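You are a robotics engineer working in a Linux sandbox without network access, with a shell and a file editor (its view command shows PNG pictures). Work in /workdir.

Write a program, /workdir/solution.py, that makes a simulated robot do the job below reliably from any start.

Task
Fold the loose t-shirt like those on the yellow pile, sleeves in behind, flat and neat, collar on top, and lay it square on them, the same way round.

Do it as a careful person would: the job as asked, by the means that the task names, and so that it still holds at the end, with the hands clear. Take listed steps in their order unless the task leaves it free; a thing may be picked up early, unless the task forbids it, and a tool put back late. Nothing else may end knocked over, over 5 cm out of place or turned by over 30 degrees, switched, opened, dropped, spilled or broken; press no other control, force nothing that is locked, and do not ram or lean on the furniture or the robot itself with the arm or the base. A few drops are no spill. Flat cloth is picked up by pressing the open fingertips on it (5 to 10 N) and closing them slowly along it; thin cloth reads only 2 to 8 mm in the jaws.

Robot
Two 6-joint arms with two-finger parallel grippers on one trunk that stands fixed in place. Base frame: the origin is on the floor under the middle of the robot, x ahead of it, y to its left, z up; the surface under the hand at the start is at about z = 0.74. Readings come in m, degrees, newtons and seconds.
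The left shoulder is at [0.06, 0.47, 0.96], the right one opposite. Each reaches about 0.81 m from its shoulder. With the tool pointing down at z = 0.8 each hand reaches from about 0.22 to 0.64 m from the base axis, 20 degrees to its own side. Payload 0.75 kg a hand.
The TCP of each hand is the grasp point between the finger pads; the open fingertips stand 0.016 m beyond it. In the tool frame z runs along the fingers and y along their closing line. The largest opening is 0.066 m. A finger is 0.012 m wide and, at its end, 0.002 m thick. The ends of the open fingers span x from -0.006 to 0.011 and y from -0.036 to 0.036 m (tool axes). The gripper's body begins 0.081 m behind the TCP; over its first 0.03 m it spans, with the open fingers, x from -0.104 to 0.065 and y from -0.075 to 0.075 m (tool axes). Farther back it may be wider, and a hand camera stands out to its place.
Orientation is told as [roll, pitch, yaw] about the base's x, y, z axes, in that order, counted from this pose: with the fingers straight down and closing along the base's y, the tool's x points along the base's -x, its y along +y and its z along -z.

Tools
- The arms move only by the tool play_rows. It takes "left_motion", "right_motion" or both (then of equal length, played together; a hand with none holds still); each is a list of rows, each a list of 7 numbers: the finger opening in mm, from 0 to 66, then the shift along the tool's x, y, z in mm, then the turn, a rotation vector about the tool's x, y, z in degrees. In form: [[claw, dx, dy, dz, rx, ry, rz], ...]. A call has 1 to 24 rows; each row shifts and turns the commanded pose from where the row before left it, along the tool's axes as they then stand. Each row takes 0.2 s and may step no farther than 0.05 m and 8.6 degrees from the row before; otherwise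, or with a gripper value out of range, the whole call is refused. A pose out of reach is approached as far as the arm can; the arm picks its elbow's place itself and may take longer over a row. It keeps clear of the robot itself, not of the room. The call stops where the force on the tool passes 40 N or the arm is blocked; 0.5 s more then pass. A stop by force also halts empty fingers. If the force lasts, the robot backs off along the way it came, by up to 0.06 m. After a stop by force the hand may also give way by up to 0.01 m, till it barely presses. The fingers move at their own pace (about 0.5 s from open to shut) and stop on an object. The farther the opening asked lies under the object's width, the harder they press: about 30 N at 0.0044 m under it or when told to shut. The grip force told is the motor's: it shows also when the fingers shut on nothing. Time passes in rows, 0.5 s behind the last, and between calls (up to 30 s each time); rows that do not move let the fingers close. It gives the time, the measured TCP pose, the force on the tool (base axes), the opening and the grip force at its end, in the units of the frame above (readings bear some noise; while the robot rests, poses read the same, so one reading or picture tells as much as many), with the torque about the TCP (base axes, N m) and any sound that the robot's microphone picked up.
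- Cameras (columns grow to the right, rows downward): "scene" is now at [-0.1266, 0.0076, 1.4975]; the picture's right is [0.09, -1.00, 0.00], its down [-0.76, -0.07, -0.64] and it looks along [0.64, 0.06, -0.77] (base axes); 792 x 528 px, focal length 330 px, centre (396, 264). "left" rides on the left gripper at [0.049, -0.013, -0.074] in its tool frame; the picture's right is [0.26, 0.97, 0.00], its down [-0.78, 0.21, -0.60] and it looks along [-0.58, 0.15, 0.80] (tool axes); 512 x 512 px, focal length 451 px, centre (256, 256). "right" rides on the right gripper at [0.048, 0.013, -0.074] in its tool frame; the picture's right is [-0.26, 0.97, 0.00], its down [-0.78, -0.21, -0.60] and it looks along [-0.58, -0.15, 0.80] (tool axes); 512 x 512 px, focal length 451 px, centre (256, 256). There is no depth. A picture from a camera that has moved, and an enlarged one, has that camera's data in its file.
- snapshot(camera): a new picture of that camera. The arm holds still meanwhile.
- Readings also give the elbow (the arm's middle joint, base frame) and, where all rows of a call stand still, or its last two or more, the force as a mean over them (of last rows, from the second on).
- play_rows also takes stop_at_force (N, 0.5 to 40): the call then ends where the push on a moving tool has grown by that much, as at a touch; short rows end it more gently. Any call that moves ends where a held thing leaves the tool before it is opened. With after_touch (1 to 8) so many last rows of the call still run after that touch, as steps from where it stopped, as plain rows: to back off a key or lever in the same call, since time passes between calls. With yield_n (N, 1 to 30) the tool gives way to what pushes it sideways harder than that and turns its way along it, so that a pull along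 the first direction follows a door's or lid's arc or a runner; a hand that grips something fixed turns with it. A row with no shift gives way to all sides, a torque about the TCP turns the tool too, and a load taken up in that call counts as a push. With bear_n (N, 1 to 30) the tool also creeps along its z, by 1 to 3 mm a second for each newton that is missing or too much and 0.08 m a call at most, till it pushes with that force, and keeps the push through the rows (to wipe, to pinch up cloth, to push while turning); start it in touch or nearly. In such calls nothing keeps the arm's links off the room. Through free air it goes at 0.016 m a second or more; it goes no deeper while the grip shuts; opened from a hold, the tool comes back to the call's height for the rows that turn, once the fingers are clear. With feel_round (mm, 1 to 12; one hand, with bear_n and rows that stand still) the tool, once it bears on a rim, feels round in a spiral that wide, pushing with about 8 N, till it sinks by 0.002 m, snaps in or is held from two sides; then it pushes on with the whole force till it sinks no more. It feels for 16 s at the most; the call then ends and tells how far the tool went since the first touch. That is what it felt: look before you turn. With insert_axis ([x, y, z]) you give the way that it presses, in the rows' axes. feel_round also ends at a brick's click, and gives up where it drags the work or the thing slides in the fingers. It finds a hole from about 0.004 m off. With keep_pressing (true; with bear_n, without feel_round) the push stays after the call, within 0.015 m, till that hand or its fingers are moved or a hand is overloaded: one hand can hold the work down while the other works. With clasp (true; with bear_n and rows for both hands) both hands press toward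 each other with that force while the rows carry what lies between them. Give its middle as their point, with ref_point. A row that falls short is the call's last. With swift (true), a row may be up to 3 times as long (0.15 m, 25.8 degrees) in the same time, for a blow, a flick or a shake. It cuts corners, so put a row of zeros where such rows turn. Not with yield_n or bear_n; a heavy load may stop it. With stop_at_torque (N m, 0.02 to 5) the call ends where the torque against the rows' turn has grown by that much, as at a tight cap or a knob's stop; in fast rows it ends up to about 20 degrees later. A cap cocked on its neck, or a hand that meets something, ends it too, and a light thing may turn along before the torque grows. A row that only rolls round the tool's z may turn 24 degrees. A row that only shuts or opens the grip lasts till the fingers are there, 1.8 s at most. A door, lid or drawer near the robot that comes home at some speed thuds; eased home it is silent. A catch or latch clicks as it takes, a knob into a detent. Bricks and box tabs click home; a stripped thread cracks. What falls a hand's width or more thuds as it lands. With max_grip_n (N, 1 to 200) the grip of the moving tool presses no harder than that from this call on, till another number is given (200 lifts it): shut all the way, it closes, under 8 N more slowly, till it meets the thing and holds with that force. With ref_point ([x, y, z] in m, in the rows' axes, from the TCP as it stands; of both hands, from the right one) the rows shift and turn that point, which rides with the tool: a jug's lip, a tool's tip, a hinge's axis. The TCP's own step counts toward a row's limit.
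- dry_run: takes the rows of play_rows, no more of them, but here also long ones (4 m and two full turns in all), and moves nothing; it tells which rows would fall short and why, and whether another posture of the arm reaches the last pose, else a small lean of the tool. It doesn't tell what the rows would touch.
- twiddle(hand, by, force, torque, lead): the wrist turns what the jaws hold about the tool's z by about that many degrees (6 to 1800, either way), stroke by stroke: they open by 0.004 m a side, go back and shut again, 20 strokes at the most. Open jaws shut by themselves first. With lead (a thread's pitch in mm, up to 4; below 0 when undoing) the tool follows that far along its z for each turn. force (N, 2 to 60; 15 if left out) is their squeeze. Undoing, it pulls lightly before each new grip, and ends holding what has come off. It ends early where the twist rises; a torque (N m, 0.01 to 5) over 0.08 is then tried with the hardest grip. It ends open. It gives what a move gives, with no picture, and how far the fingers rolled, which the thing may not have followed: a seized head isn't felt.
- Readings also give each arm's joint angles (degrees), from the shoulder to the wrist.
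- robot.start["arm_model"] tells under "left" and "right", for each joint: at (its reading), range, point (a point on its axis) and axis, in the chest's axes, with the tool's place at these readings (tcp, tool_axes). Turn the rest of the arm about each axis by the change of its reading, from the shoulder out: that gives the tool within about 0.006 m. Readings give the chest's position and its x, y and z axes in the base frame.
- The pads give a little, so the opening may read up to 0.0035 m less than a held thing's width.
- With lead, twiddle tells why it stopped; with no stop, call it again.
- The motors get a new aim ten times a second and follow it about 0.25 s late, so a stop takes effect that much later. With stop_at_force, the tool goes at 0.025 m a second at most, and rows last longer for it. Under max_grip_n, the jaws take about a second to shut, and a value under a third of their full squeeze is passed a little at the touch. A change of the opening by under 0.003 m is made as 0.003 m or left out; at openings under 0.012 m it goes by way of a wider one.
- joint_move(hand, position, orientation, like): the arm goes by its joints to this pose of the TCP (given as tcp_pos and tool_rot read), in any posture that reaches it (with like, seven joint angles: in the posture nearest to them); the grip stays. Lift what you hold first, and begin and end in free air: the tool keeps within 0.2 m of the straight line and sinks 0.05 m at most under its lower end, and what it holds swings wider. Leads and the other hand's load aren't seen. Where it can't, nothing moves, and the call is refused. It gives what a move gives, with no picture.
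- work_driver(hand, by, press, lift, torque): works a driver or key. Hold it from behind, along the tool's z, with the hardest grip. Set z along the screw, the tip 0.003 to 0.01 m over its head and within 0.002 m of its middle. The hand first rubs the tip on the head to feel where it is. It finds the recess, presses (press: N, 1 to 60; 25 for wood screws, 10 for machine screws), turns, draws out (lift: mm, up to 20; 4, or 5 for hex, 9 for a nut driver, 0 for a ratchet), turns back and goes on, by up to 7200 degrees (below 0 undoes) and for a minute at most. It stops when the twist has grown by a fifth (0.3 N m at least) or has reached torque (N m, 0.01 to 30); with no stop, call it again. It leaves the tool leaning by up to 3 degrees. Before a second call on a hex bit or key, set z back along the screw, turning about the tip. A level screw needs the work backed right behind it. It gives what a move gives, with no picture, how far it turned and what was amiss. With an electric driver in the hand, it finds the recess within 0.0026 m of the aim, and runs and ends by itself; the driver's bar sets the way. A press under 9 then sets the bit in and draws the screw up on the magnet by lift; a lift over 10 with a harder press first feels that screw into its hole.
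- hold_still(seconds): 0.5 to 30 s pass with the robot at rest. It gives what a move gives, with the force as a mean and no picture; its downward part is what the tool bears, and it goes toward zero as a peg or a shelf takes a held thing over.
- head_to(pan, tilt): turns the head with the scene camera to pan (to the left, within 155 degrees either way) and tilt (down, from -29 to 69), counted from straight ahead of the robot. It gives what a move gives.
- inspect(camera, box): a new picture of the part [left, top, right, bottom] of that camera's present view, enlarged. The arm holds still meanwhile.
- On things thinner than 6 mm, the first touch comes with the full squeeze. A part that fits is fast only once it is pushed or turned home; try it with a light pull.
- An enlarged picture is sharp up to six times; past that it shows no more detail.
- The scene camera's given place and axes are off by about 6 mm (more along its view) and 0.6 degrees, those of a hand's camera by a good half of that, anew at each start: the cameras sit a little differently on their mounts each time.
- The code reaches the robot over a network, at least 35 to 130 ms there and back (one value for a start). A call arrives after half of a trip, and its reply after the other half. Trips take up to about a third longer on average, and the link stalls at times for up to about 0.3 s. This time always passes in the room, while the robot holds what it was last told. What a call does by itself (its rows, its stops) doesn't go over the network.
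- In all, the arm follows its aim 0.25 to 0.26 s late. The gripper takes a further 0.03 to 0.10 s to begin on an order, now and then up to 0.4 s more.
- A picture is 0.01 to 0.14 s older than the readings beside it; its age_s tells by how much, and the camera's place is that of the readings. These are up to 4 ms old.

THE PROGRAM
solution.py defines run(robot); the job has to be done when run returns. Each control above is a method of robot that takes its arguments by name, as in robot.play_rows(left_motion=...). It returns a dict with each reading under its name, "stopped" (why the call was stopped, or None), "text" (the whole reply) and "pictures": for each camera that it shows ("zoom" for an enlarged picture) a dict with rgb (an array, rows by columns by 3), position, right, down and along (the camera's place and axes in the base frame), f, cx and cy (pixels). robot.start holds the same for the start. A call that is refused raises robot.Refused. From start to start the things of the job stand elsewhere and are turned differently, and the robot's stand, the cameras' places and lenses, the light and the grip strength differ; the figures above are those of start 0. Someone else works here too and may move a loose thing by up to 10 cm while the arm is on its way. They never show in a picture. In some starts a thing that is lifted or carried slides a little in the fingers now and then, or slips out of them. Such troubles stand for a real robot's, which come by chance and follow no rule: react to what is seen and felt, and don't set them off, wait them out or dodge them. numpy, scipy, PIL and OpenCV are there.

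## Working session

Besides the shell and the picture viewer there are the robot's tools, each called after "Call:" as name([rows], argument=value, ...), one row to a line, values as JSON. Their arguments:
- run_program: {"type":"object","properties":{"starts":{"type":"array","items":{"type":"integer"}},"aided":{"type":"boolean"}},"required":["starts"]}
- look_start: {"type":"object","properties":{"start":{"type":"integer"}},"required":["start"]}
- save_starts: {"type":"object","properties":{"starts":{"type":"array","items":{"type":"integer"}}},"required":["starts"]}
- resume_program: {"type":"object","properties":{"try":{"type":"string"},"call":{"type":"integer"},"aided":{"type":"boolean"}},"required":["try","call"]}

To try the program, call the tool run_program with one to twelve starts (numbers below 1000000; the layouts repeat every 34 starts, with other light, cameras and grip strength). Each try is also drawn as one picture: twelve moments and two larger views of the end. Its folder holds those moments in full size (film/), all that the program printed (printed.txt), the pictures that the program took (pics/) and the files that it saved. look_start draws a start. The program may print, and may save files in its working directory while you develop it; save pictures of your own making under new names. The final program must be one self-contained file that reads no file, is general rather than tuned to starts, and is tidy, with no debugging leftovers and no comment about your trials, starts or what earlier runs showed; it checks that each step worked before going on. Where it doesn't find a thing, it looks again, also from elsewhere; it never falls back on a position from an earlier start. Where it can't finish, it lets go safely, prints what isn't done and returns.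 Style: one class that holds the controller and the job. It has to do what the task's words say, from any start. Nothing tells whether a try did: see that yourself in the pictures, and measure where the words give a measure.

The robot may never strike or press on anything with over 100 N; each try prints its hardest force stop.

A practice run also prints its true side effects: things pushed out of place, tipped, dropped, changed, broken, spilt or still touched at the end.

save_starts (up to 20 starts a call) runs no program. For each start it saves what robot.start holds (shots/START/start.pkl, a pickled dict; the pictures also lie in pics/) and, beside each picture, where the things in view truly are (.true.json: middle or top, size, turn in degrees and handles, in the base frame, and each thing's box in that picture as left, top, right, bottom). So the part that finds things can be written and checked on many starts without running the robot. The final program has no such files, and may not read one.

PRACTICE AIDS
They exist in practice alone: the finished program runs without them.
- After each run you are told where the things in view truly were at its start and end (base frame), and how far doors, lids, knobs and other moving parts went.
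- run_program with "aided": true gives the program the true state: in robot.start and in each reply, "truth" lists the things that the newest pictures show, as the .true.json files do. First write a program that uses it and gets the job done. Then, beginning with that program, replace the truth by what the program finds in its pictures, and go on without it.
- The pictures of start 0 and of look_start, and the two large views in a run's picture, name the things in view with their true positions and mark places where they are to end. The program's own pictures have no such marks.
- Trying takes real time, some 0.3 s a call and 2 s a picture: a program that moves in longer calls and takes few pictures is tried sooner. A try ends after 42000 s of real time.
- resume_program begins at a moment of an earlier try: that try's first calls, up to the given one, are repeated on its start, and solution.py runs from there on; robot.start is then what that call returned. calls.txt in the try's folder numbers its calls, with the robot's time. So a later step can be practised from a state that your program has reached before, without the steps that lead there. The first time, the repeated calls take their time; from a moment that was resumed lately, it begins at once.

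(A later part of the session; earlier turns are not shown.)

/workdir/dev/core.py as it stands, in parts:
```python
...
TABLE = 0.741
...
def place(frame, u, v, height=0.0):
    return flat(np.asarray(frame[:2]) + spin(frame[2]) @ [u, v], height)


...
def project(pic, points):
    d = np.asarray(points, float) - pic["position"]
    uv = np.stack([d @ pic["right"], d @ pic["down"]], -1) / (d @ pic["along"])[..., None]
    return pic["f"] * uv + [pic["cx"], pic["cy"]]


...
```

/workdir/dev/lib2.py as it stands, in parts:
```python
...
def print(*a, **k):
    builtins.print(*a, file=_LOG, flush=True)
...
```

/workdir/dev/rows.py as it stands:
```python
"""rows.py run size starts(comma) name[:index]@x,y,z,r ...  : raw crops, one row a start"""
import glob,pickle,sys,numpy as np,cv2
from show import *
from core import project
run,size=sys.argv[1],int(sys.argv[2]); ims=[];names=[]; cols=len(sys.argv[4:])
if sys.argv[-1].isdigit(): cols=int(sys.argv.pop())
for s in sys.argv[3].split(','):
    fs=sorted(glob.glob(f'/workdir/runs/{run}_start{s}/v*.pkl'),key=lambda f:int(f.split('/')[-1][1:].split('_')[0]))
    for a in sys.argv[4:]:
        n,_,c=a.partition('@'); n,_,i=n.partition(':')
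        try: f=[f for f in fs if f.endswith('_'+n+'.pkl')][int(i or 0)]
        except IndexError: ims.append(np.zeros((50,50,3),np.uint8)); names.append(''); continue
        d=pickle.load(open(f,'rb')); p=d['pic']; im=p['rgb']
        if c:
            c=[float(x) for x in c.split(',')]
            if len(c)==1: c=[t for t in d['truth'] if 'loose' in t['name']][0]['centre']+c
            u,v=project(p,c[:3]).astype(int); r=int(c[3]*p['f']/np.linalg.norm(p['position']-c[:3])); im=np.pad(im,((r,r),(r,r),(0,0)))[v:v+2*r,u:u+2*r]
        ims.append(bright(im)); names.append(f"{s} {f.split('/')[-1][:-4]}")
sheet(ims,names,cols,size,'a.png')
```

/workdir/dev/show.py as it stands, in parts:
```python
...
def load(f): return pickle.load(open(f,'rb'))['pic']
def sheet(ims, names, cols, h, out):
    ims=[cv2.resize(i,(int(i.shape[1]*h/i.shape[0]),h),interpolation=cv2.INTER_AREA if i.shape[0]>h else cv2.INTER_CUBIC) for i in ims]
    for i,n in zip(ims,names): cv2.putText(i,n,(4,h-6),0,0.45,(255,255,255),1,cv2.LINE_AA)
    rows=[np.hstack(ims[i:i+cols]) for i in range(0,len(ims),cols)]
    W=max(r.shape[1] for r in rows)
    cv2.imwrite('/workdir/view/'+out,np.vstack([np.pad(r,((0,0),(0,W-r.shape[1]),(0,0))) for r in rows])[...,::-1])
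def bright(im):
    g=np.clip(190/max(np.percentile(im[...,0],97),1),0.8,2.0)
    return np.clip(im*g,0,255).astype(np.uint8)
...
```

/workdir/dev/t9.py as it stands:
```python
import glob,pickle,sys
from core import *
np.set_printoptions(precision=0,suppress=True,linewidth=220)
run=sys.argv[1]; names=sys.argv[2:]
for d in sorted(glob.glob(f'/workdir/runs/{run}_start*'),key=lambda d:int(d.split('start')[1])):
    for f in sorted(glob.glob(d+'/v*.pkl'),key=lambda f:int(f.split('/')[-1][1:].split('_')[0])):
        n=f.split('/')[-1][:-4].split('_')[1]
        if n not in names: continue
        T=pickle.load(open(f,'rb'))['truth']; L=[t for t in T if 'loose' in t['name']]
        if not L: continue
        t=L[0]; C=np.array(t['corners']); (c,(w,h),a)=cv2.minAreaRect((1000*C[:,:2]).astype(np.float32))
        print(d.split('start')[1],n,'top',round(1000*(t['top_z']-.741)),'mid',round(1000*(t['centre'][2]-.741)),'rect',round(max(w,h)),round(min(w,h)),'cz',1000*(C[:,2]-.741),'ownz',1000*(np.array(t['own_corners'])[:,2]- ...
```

View /workdir/view/a.png

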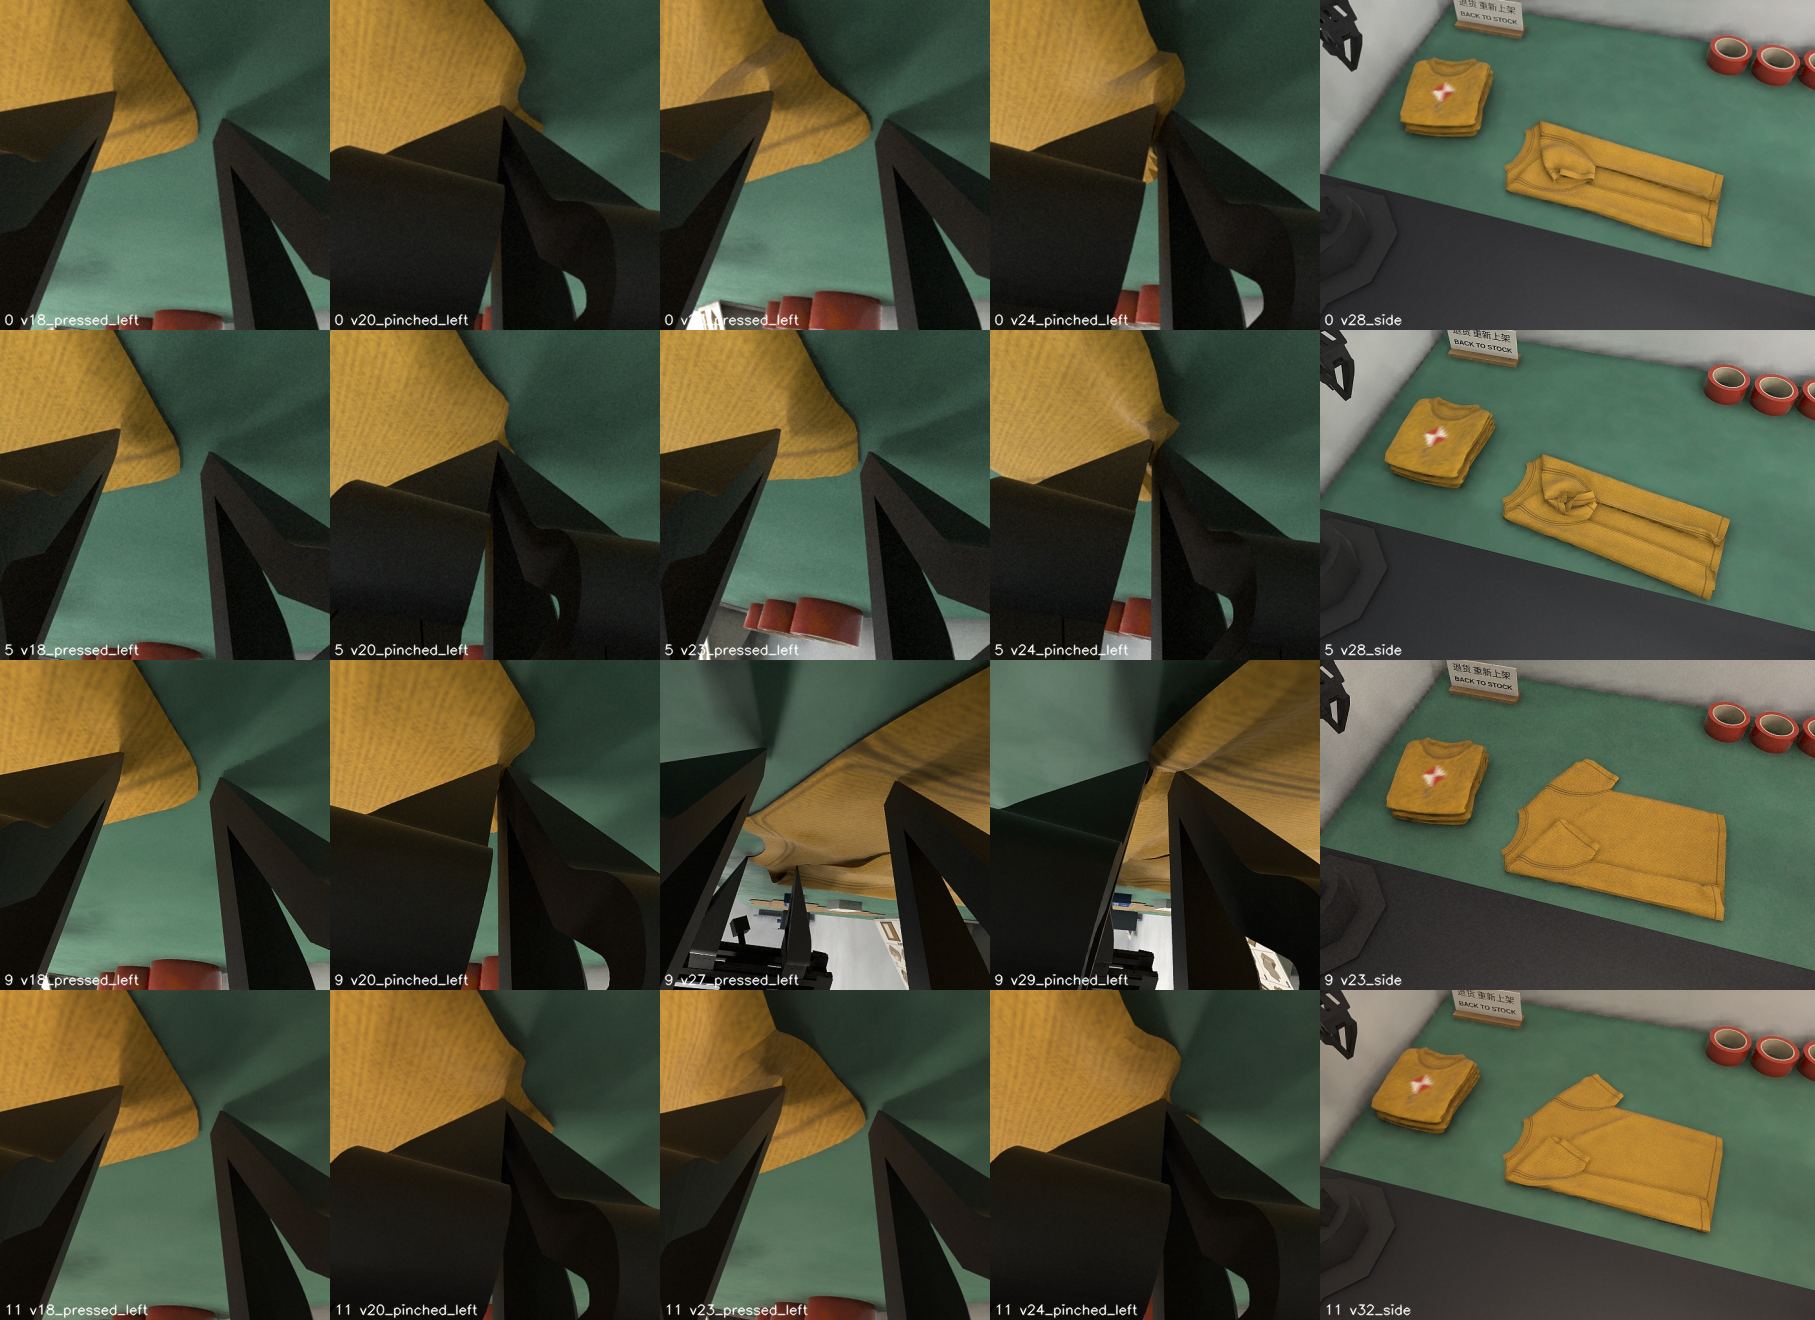

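```bash
cd /workdir/dev; cat > t11.py <<'E'
import pickle,glob
from show import *
from core import *
ims=[];names=[]
for s,st in ((0,'fetched'),(7,'fetched'),(7,'stack'),(7,'pushed'),(1,'fetched'),(1,'pushed')):
    f=sorted(glob.glob(f'/workdir/runs/009_start{s}/v*_{st}.pkl'))[0]; d=pickle.load(open(f,'rb')); p=d['pic']; im=bright(p['rgb']).copy()
    T=[t for t in d['truth'] if t['name']=='folded t-shirt']
    if s==0: print(T, [t for t in d['truth'] if 'loose' in t['name']], im.shape)
    t=max(T,key=lambda t:t['centre'][2]); c=np.array(t['centre'])
    fr=np.r_[c[:2],t['yaw']+90]
    P=[place(fr,u*.229/2,v*.189/2,c[2]-TABLE) for u,v in((-1,-1),(-1,1),(1,1),(1,-1))]
    cv2.polylines(im,[project(p,P).astype(np.int32)],True,(255,0,255),1)
    u,v=project(p,c+[.04,0,0]).astype(int); r=int(.21*p['f']/np.linalg.norm(p['position']-c)); im=np.pad(im,((r,r),(r,r),(0,0)))[v:v+2*r,u:u+2*r]
    ims.append(im); names.append(f'{s} {st}')
sheet(ims,names,3,560,'a.png')
E
python3 t11.py
```

```text
[{'name': 'folded t-shirt', 'centre': [0.353, 0.01, 0.792], 'size': [0.189, 0.229, 0.021], 'yaw': -86.0, 'tilt': 0, 'foot_top_z': [0.782, 0.802]}, {'name': 'folded t-shirt', 'centre': [0.36, 0.008, 0.771], 'size': [0.189, 0.229, 0.021], 'yaw': -85.0, 'tilt': 0, 'foot_top_z': [0.758, 0.783]}, {'name': 'folded t-shirt', 'centre': [0.365, 0.013, 0.75], 'size': [0.189, 0.229, 0.021], 'yaw': -88.0, 'tilt': 0, 'foot_top_z': [0.738, 0.762]}] [{'name': 'loose t-shirt', 'centre': [0.627, 0.01, 0.753], 'corners': [[0.527, 0.091, 0.749], [0.534, -0.082, 0.753], [0.736, -0.079, 0.76], [0.726, 0.106, 0.764]], 'top_z': 0.779, 'own_corners': [[0.709, 0.027, 0.756], [0.699, -0.014, 0.751], [0.681, -0.041, 0.749], [0.634, 0.104, 0.753]], 'lies_open': 0.26, 'neck': [0.731, 0.023, 0.742]}] (528, 792, 3)
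```

View /workdir/view/a.png

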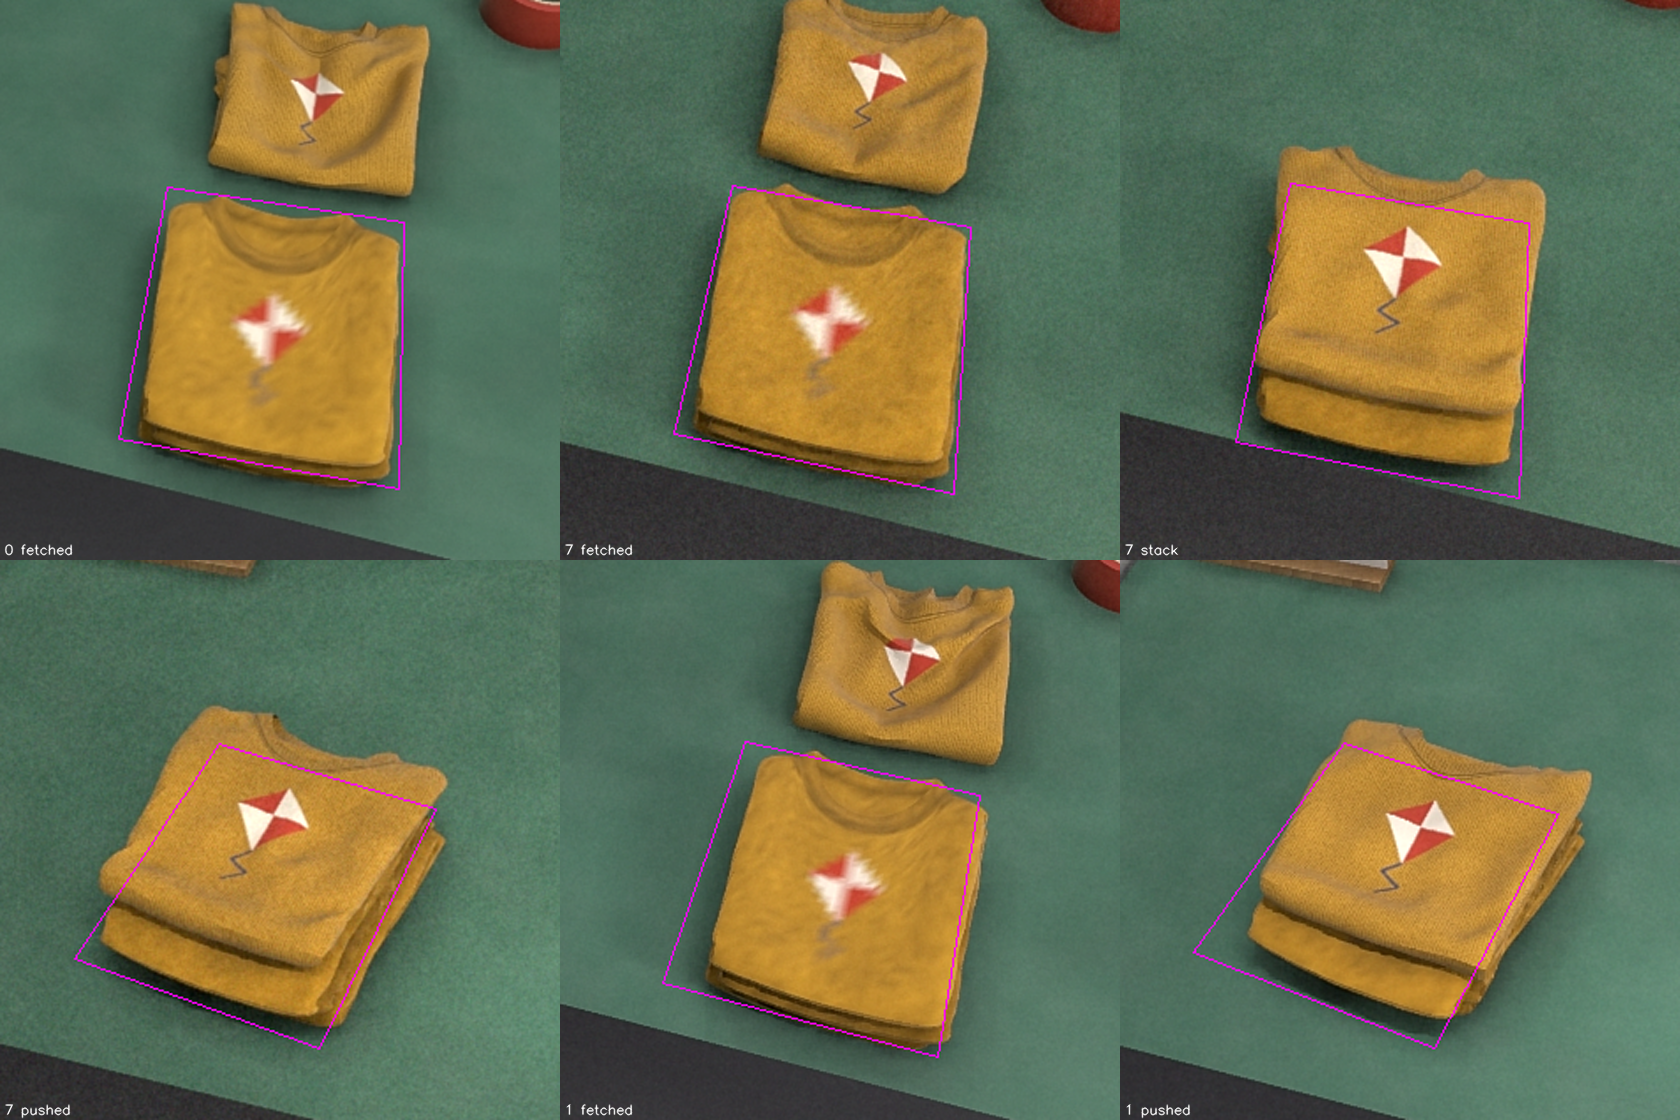

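```bash
cd /workdir/dev; python3 t9.py 009 stack | cut -c1-150; grep -h '^aim\|no border' ../runs/009_start*/log.txt | awk '{print ($1=="no")?"none":$NF}' | sort | uniq -c | sort -k2 | head -20 | paste -sd' '; grep -h '^track' ../runs/009_start*/log.txt | awk '{printf "%s ", $NF}' | cut -c1-900; echo; python3 rows.py 009 380 0,2,7 over@0.42,0,0.8,0.26 laid@0.42,0,0.8,0.26 laid:1@0.42,0,0.8,0.26 stack@0.42,0,0.8,0.26 held:-1@0.5,0,0.76,0.26
```

```text
0 stack top 98 mid 74 rect 196 194 cz [71. 81. 75. 67.] ownz [76. 72. 71. 73.] neck 67 {'lies_open': 0.26}
1 stack top 93 mid 74 rect 206 202 cz [82. 80. 77. 64.] ownz [70. 69. 71. 76.] neck 56 {'lies_open': 0.28}
2 stack top 94 mid 69 rect 215 187 cz [72. 74. 45. 37.] ownz [50. 64. 62. 59.] neck 30 {'lies_open': 0.27}
4 stack top 97 mid 71 rect 215 189 cz [89. 60. 53. 76.] ownz [62. 68. 67. 66.] neck 57 {'lies_open': 0.3}
6 stack top 100 mid 74 rect 206 192 cz [78. 77. 63. 81.] ownz [70. 73. 70. 74.] neck 67 {'lies_open': 0.28}
7 stack top 99 mid 74 rect 202 200 cz [75. 78. 62. 70.] ownz [70. 70. 75. 83.] neck 50 {'lies_open': 0.28}
8 stack top 92 mid 71 rect 220 178 cz [74. 82. 61. 59.] ownz [68. 56. 68. 72.] neck 53 {'lies_open': 0.29}
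10 stack top 39 mid 13 rect 203 191 cz [17. 16.  4.  6.] ownz [10. 16.  8. 17.] neck 12 {'lies_open': 0.28}
      1 0.74       1 0.8       1 0.81       1 0.82       1 0.85       1 0.87       1 0.88       3 0.89       1 0.91       2 0.92       1 0.93       1 0.94       4 0.95       2 0.96       2 0.98      96 1.0       1 none
0.6584158415841584 0.5360824742268041 1.0 0.6699507389162561 0.7216494845360825 0.7938144329896907 0.697560975609756 0.7938144329896907 0.9896907216494846 0.6108374384236454 0.5670103092783505 0.9896907216494846 0.8682926829268293 0.8469387755102041 1.0 0.5776699029126213 0.43434343434343436 0.9090909090909091 0.775609756097561 0.8163265306122449 0.9897959183673469 0.7038834951456311 0.9285714285714286 1.0 0.5121951219512195 0.45918367346938777 0.826530612244898 0.6363636363636364 0.74 0.8 0.7064676616915423 0.9894736842105263 0.9894736842105263 0.6127450980392157 0.7938144329896907 0.9896907216494846 
```

View /workdir/view/a.png

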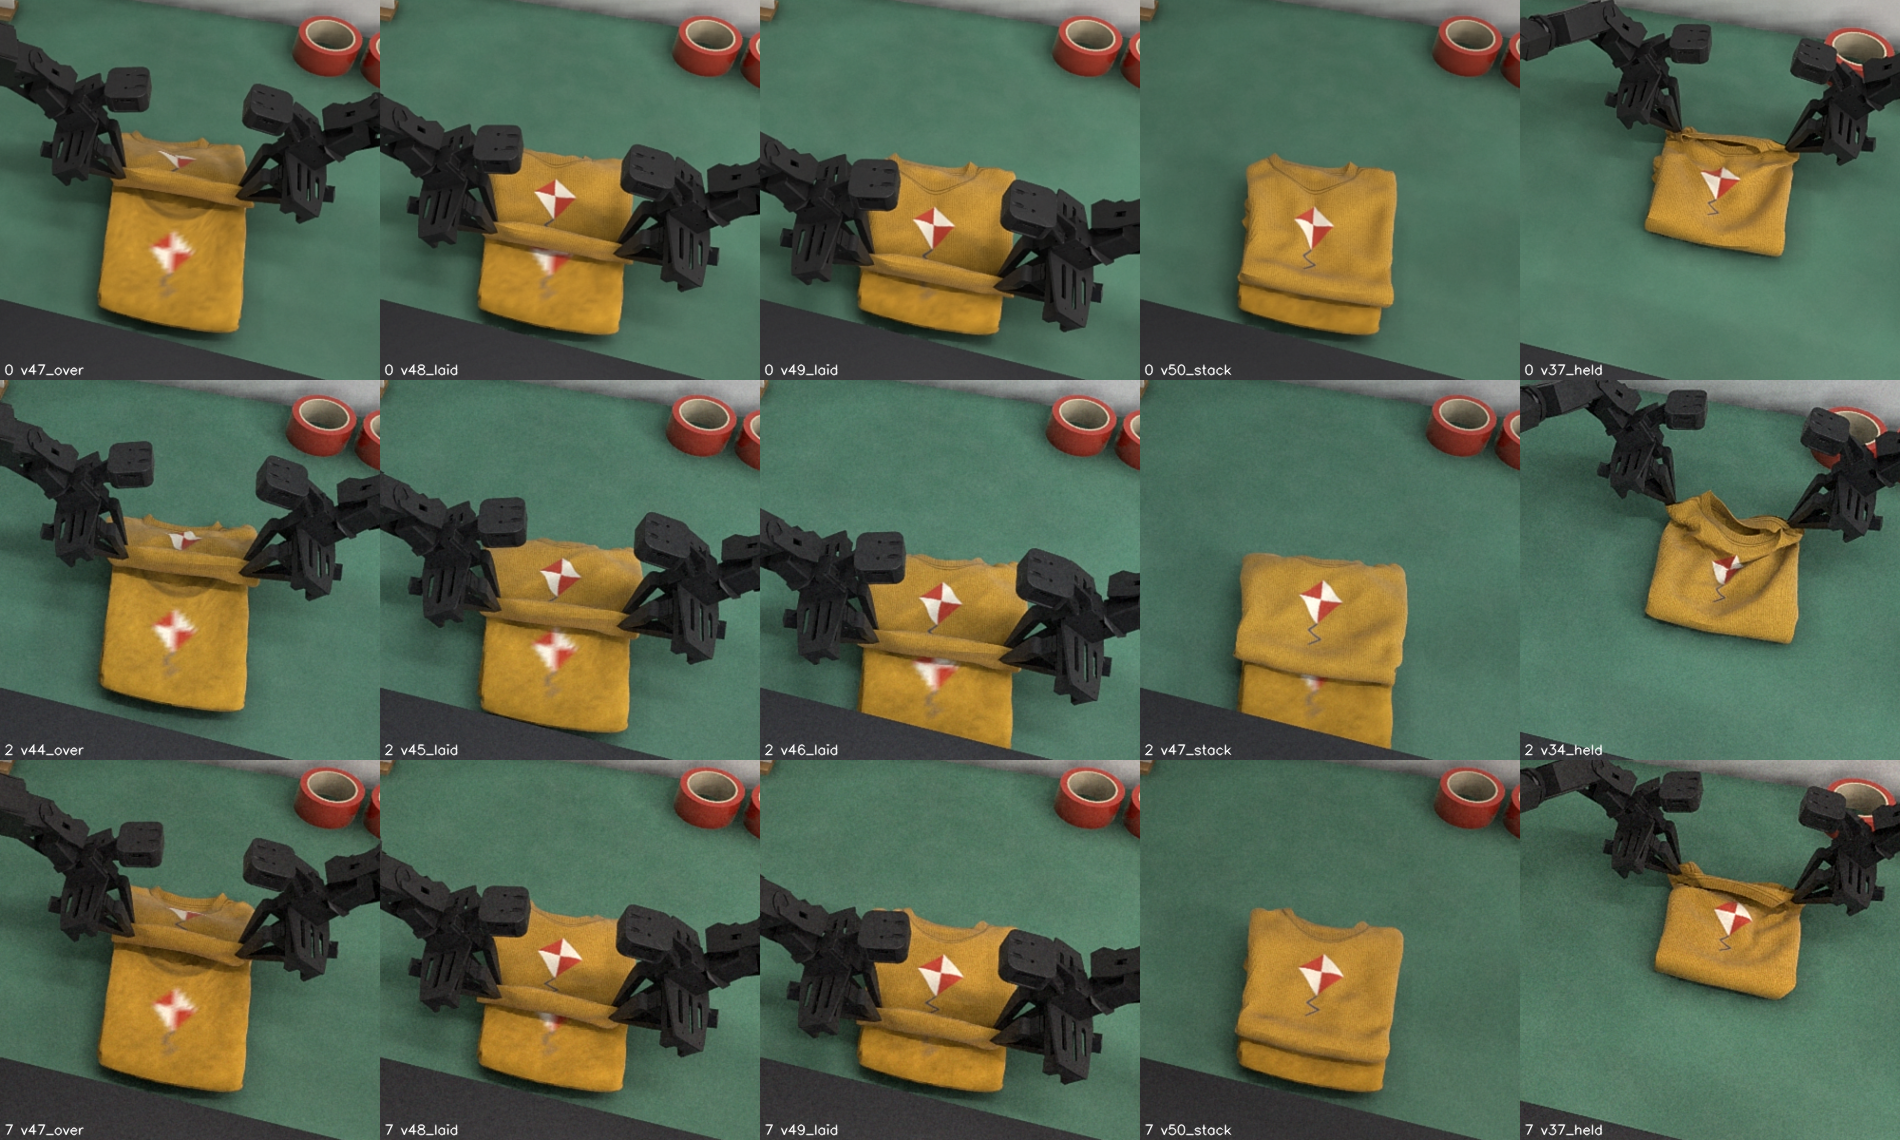

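```bash
cd /workdir/dev; python3 rows.py 009 310 0,1,2,6,7,8,10,4 side:1@0.37,0.13,0.75,0.13 top@0.36,0,0.83,0.2 half@0.16 6
```

```text
(no output)
```

View /workdir/view/a.png

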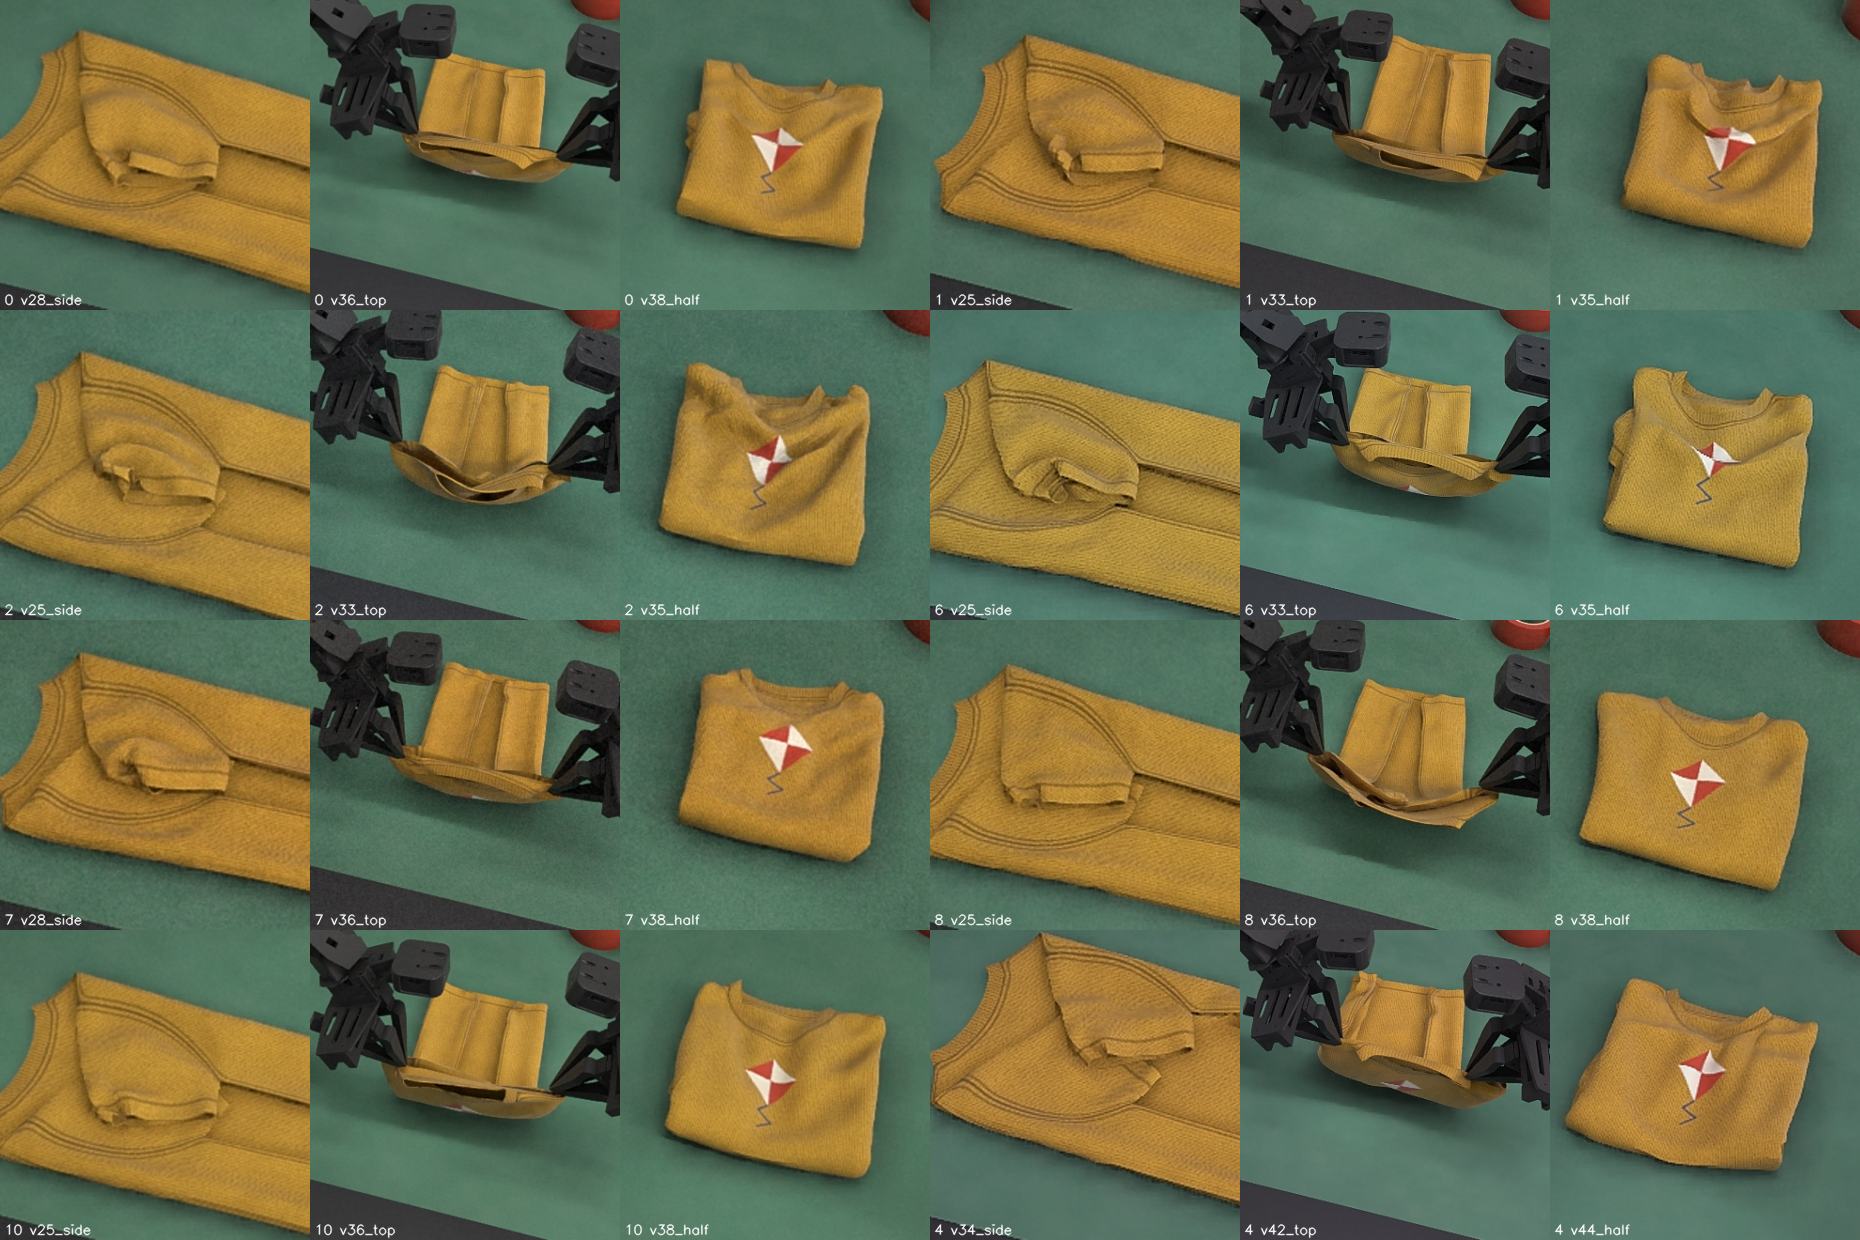

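```bash
cd /workdir/dev; cat e7.py | cut -c1-220; sed -n '/def halve/,/def find_packet/p' job7.py; cat fake2.py; grep -h '^far' ../runs/009_start*/log.txt | cut -c1-100
```

```text
def run(robot):
    sid = start_id(robot); job = Dev(Counter(robot))
    job.WAY = 'AB'[sid % 2]
    job.RISE = ((0.22, 0.2), (0.17, 0.14))[sid % 2][sid // 2 % 2]
    job.END_BITE = ((0.034, 0.044), (0.040, 0.050))[sid % 2]
    job.CARRY = ((0.045, 0.055), (0.052, 0.063), (0.038, 0.048))[sid // 2 % 3]
    job.TILT = 0.9 if sid < 6 else 1.8
    job.note('start', sid, job.WAY, job.RISE, job.END_BITE, job.CARRY, job.TILT)
    try: job.work()
    except Exception: job.note(traceback.format_exc())
    def halve(self):
        """Turn the strip lengthwise and fold its near half over the far one."""
        frame, _ = self.find_strip(90)
        if self.WAY == "A":
            goal, apart, short = np.array([0.258, 0.0, 0]), 0.055, self.END_BITE[0] + 0.014
            spots = {"left": (0.34, 0.0, 0), "right": (0.08, 0.0, 135)}
        else:
            goal, apart, short = np.array([0.695, -0.02, 180]), 0.068, self.END_BITE[0] - 0.02
            spots = {"left": (0.37, 0.0, -135), "right": (0.11, 0.0, 0)}
        self.slide(frame, goal, spots, top=0.015, via=(0.44, 0.0))
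        self.look("round", place(goal, 0.2, 0), 0.005)
        frame, _ = self.find_strip(0)
        bites = self.end_bites(frame, -1, apart, self.END_BITE, 0.008)
        uv = local(frame, self.outline)
        first = np.mean([local(frame, bite.inner)[0] for bite in bites.values()])
        length = np.median(uv[(np.abs(uv[:, 1]) < 0.03) & (uv[:, 0] > 0.2), 0]) - first
        self.pinch(bites)
        held = {hand: (bite.middle + bite.shift, self.goal[hand][1]) for hand, bite in bites.items()}
        first -= self.END_BITE[1] / 2

        def station(u, height):
            return {hand: (tip + (u - first) * heading(frame[2]) + height * UP, axes, 0) for hand, (tip, axes) in held.items()}

        self.move([station(first + 0.02 * share, self.RISE * share) for share in (0.1, 1)], 0.025)
        uv = local(frame, border(self.table_picture("top"), TABLE + 0.004))
        seen = uv[(np.abs(uv[:, 1]) < 0.03) & (uv[:, 0] > 0.2), 0]
        far = np.median(seen) if len(seen) > 5 else first + length - 2.4 * self.RISE ** 2
        self.note("far", len(seen), far, "drag", first + length - far, "length", length)
        last = far - short
        fold = (far + last - length) / 2
        angles = np.radians(np.linspace(10, 90, 12))
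        self.move([station(fold + (last - fold) * np.sin(a), 0.032 + (0.9 * (last - fold) - 0.032) * np.cos(a))
                   for a in angles], 0.03)
        self.table_picture("held")
        self.release(heading(frame[2]) * 0.008, 30)
        self.look("half", place(frame, fold + 0.1, 0), 0.012)

    def find_packet(self, yaw):
"""Kinematic check with ideal outlines."""
import sys, os, numpy as np, cv2
from fake import Fake
os.makedirs('/tmp/fk',exist_ok=True); os.chdir('/tmp/fk')
BODY=np.array([[0,y,z] for y in(-.075,-.04,0,.04,.075) for z in(-.081,-.11)]+[[x,y,z] for x in(-.104,-.06,.065) for y in(-.02,.02) for z in(-.081,-.11)]+[[0,0,z] for z in (0.016,-0.03,-.15,-.2)])
class F2(Fake):
    worst=1
    def play_rows(s,left_motion=None,right_motion=None,**k):
        n=len(left_motion or right_motion); assert n<=24; t=s.t; best=1; plat=1; lean=0
        for i in range(n):
            r=super().play_rows(left_motion and left_motion[i:i+1],right_motion and right_motion[i:i+1],**k); s.n-=1
            B={h:BODY@s.R[h].T+s.p[h] for h in s.p}
            best=min(best,np.linalg.norm(B['left'][:,None]-B['right'][None],axis=2).min())
            lean=max(lean,*[np.degrees(np.arccos(min(1,-s.R[h][2,2]))) for h in s.R])
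            for h in B:
                low=B[h][B[h][:,2]<0.87]
                if len(low): plat=min(plat,low[:,0].min())
        if lean>55: print('  lean',s.n,round(lean),s.p)
        s.t=t+0.2*n+0.7; s.n+=1; r['time']=s.t
        if best<0.06: print('  close',s.n,round(best,3),s.p)
        if plat<0.19: print('  platform',s.n,round(plat,3),s.p)
        return r
for sid in sys.argv[1:]:
    g={}; exec(compile(open('/workdir/solution.py').read(),'solution','exec'),g)
    J=g['ShirtFolder']; place=g['place']; look=J.look; fp=J.find_pile
    def rect(frame,u0,u1,v=0.094):
        K=[place(frame,*p)[:2] for p in((u0,v),(u0,-v),(u1,-v),(u1,v),(u0,v))]
        return np.vstack([np.linspace(a,b,100) for a,b in zip(K,K[1:])])
    def shirt(F):
        half=[(0,0),(0,.166),(.263,.166),(.254,.205),(.346,.254),(.404,.155),(.45,.052),(.434,0)]
        K=[place(F,*p)[:2] for p in half+[(u,-v) for u,v in half[::-1]]]
        return np.vstack([np.linspace(a,b,int(np.linalg.norm(a-b)/.002)+1) for a,b in zip(K,K[1:])])
    g['border']=lambda *a:np.zeros((1,2)); g['find_print']=lambda *a:None
    def look2(s,name,near,height=0.003):
        s.park(); s.pic=s.table_picture(name)
        if name=='start': s.outline=shirt([.2485,.028,5])
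        if name=='turned': s.outline=shirt([.521,-.19,90])
        if name=='side': s.outline=rect([.33,-.18,90],0,.44)
        if name=='nearer':
            o=shirt([.34,-.18,90]); o[:,0]=np.maximum(o[:,0],.34-.092); s.outline=o
        if name=='round': s.outline=rect([.272,-.01,0],0,.44)
        if name=='half': s.outline=rect([.41,-.01,0],0,.22)
        if name=='aside' or name=='fetched': s.outline=rect([.632,0,0],-.105,.105)
    HOME=np.array(eval(os.environ.get('HOME_POSE','[0.5,0.45,22.]')))
    J.look=look2; J.track=lambda s,f,k:f; J.aim=lambda *a:True
    J.find_pile=lambda s,near,size=None:(HOME if near[1]>0.4 else np.array(near,float),np.array([.185,.168,.063]))
    f=F2(int(sid)); g['run'](f); print(sid,'time',round(f.t,1),'calls',f.n)
    log=open('log.txt').read()
    if 'Traceback' in log: print(log[log.index('Traceback'):])
far 39 0.3279348405617284 drag 0.07676304840575698 length 0.3929995948717185
far 39 0.356468764173634 drag 0.05276164122792204 length 0.39477952715324327
far 40 0.3229502532854408 drag 0.09080184982368189 length 0.402991511427014
far 37 0.32647684334290905 drag 0.08426660226111299 length 0.39777406348860084
far 38 0.33032754616008453 drag 0.07052993867916113 length 0.3820559535512803
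far 38 0.3260750784372013 drag 0.07562356578457363 length 0.38304156646457016
far 41 0.35429425156458777 drag 0.060651744519801876 length 0.3959208209211298
far 37 0.31977540613349886 drag 0.0790708970400123 length 0.38825153872075613
far 39 0.39520568791495303 drag 0.004864842257119695 length 0.3901813630589083
```

```bash
cd /workdir; sed -n '/ nearer call/,/ side call/p' runs/009_start4/log.txt | grep -v 'truth\|piles\|== v.. \(above\|press\|pinch\)' | cut -c1-200; grep -h '^excess' runs/009_start[0-3]/log.txt | cut -c1-60 | paste -sd'|'; cd dev; python3 rows.py 009 470 4 nearer held:-1 side:1 pressed_left:1 pressed_left:2 pressed_left:3 pressed_left:4 pinched_left:4 4
```

```text
== v14 nearer call=30 t=48 real=852
track [-0.011 -0.006] -1.1400000000000001 0.9897959183673469
  #31 n=14 l:[0.596 0.16  0.762] e=[ 0 -1  1] F=[-6  2  2] g=32.8 r:[ 0.501 -0.169  0.768] e=[0 4 7] F=[-1  0  1] g=39.3  
aim left 51 [-5.2 -1.5] [-9.2 -3.3] -0.39 0.94
aim right 67 [-1.26 -1.76] [-10.8 -12.8] -5.64 1.0
  #34 n=5 l:[0.588 0.159 0.741] e=[ 2 -2  6] F=[0 0 4] g=32.8 r:[ 0.5   -0.171  0.745] e=[ 5  7 12] F=[ 1  0 10] g=39.1  
pressed left [-1.792  0.574]
pressed right [-2.4  3.1]
  #37 n=9 l:[0.59  0.155 0.741] e=[ 4 -6 11] F=[ 2 -1 10] g=0.0 r:[ 0.499 -0.17   0.744] e=[3 7 9] F=[-2  0  7] g=0.0  
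  #40 n=3 l:[0.583 0.16  0.749] e=[ -7   2 -12] F=[-2  1 -1] g=32.0 r:[ 0.496 -0.176  0.753] e=[-3 -1 -8] F=[-4 -2  0] g=38.0  
aim left 57 [-3.   6.8] [-12.2   3.5] 16.5 1.0
aim right 77 [ 5.8 -3.7] [ -5.  -16.5] -7.86 0.74
  #43 n=5 l:[0.584 0.164 0.741] e=[ 1 -4  6] F=[ 1 -2  2] g=32.0 r:[ 0.506 -0.175  0.745] e=[ 4  7 12] F=[ 2  1 11] g=38.0  
pressed left [-3.2 -0.6]
pressed right [-2.9  3.1]
  #46 n=8 l:[0.587 0.162 0.741] e=[ 3 -6 14] F=[-2  0 11] g=0.0 r:[ 0.505 -0.173  0.744] e=[ 3  8 12] F=[ 1  1 11] g=2.6  
  #49 n=3 l:[0.585 0.167 0.752] e=[-2  2 -9] F=[ 7 -4  0] g=32.0  
aim left 63 [ 25.3 -10.6] [13.  -7.2] 6.720000000000001 1.0
  #51 n=6 l:[0.61  0.154 0.743] e=[ 2 -4  7] F=[ 2 -2  1] g=32.0  
pressed left [-2.753 -0.322]
  #53 n=7 l:[0.611 0.152 0.74 ] e=[ 3 -5 12] F=[-3  1  7] g=0.0  
  #55 n=3 l:[0.608 0.155 0.751] e=[ -4   0 -10] F=[-5  2  0] g=32.0  
aim left 86 [10.8 -7.5] [ 23.8 -14.7] 1.7999999999999998 1.0
  #57 n=6 l:[0.62  0.146 0.742] e=[ 0 -4  5] F=[-1  0  2] g=32.0  
pressed left [-4.2 -0.5]
  #59 n=7 l:[0.625 0.142 0.741] e=[ 6 -8 16] F=[ 3 -1 12] g=2.2  
  #61 n=14 l:[0.413 0.135 0.783] e=[ 4 -2  7] F=[ 1 -2  1] g=2.0 r:[ 0.41  -0.175  0.757] e=[-1  0 -8] F=[ 6  4 -2] g=2.3  
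== v33 held call=62 t=102 real=2455
  #63 n=6 l:[0.398 0.142 0.84 ] e=[ -3   4 -16] F=[ 0  0 -4] g=26.0 r:[ 0.4   -0.177  0.831] e=[ -3  -2 -14] F=[-1  0 -3] g=26.3  
  #64 n=11 l:[0.278 0.49  1.04 ] e=[-2  0 -5] F=[ 1 -1 -4] g=38.0 r:[ 0.301 -0.298  1.031] e=[ 1  2 -4] F=[4 4 1] g=38.4  
== v34 side call=65 t=108 real=2518
excess [10.9  1.1] [251.5 251.3]|excess [ 7.9 -0.6] [251.5 251.3]|excess [ 3.6 -0.4] [251.5 251.3]|excess [17.9  8.9] [189.3 173.7]|excess [8.7 4.3] [189.3 173.7]|excess [-1.627 -0.931] [189.3 173.7]|excess [7.6 3.8] [241.4 251.8]|excess [8.6 2.1] [241.4 251.8]|excess [ 5.  -2.2] [241.4 251.8]|excess [18.   7.2] [182.1 169.1]|excess [4.5 4.2] [182.1 169.1]|excess [ 3.7 -2.1] [182.1 169.1]|excess [11.8  2.4] [254.5 256.6]|excess [ 5.4 -2.5] [254.5 256.6]|excess [ 1.162 -2.504] [254.5 256.6]|excess [10.5  7.7] [190.2 177.7]|excess [6.5 4. ] [190.2 177.7]|excess [ 1.944 -1.102] [190.2 177.7]|excess [18.1  2.7] [241.5 255.3]|excess [7.5 1.4] [241.5 255.3]|excess [ 3.5 -0.1] [241.5 255.3]|excess [18.5  7.5] [188.9 168.8]|excess [11.   0.7] [188.9 168.8]|excess [-4.6  0.3] [188.9 168.8]
```

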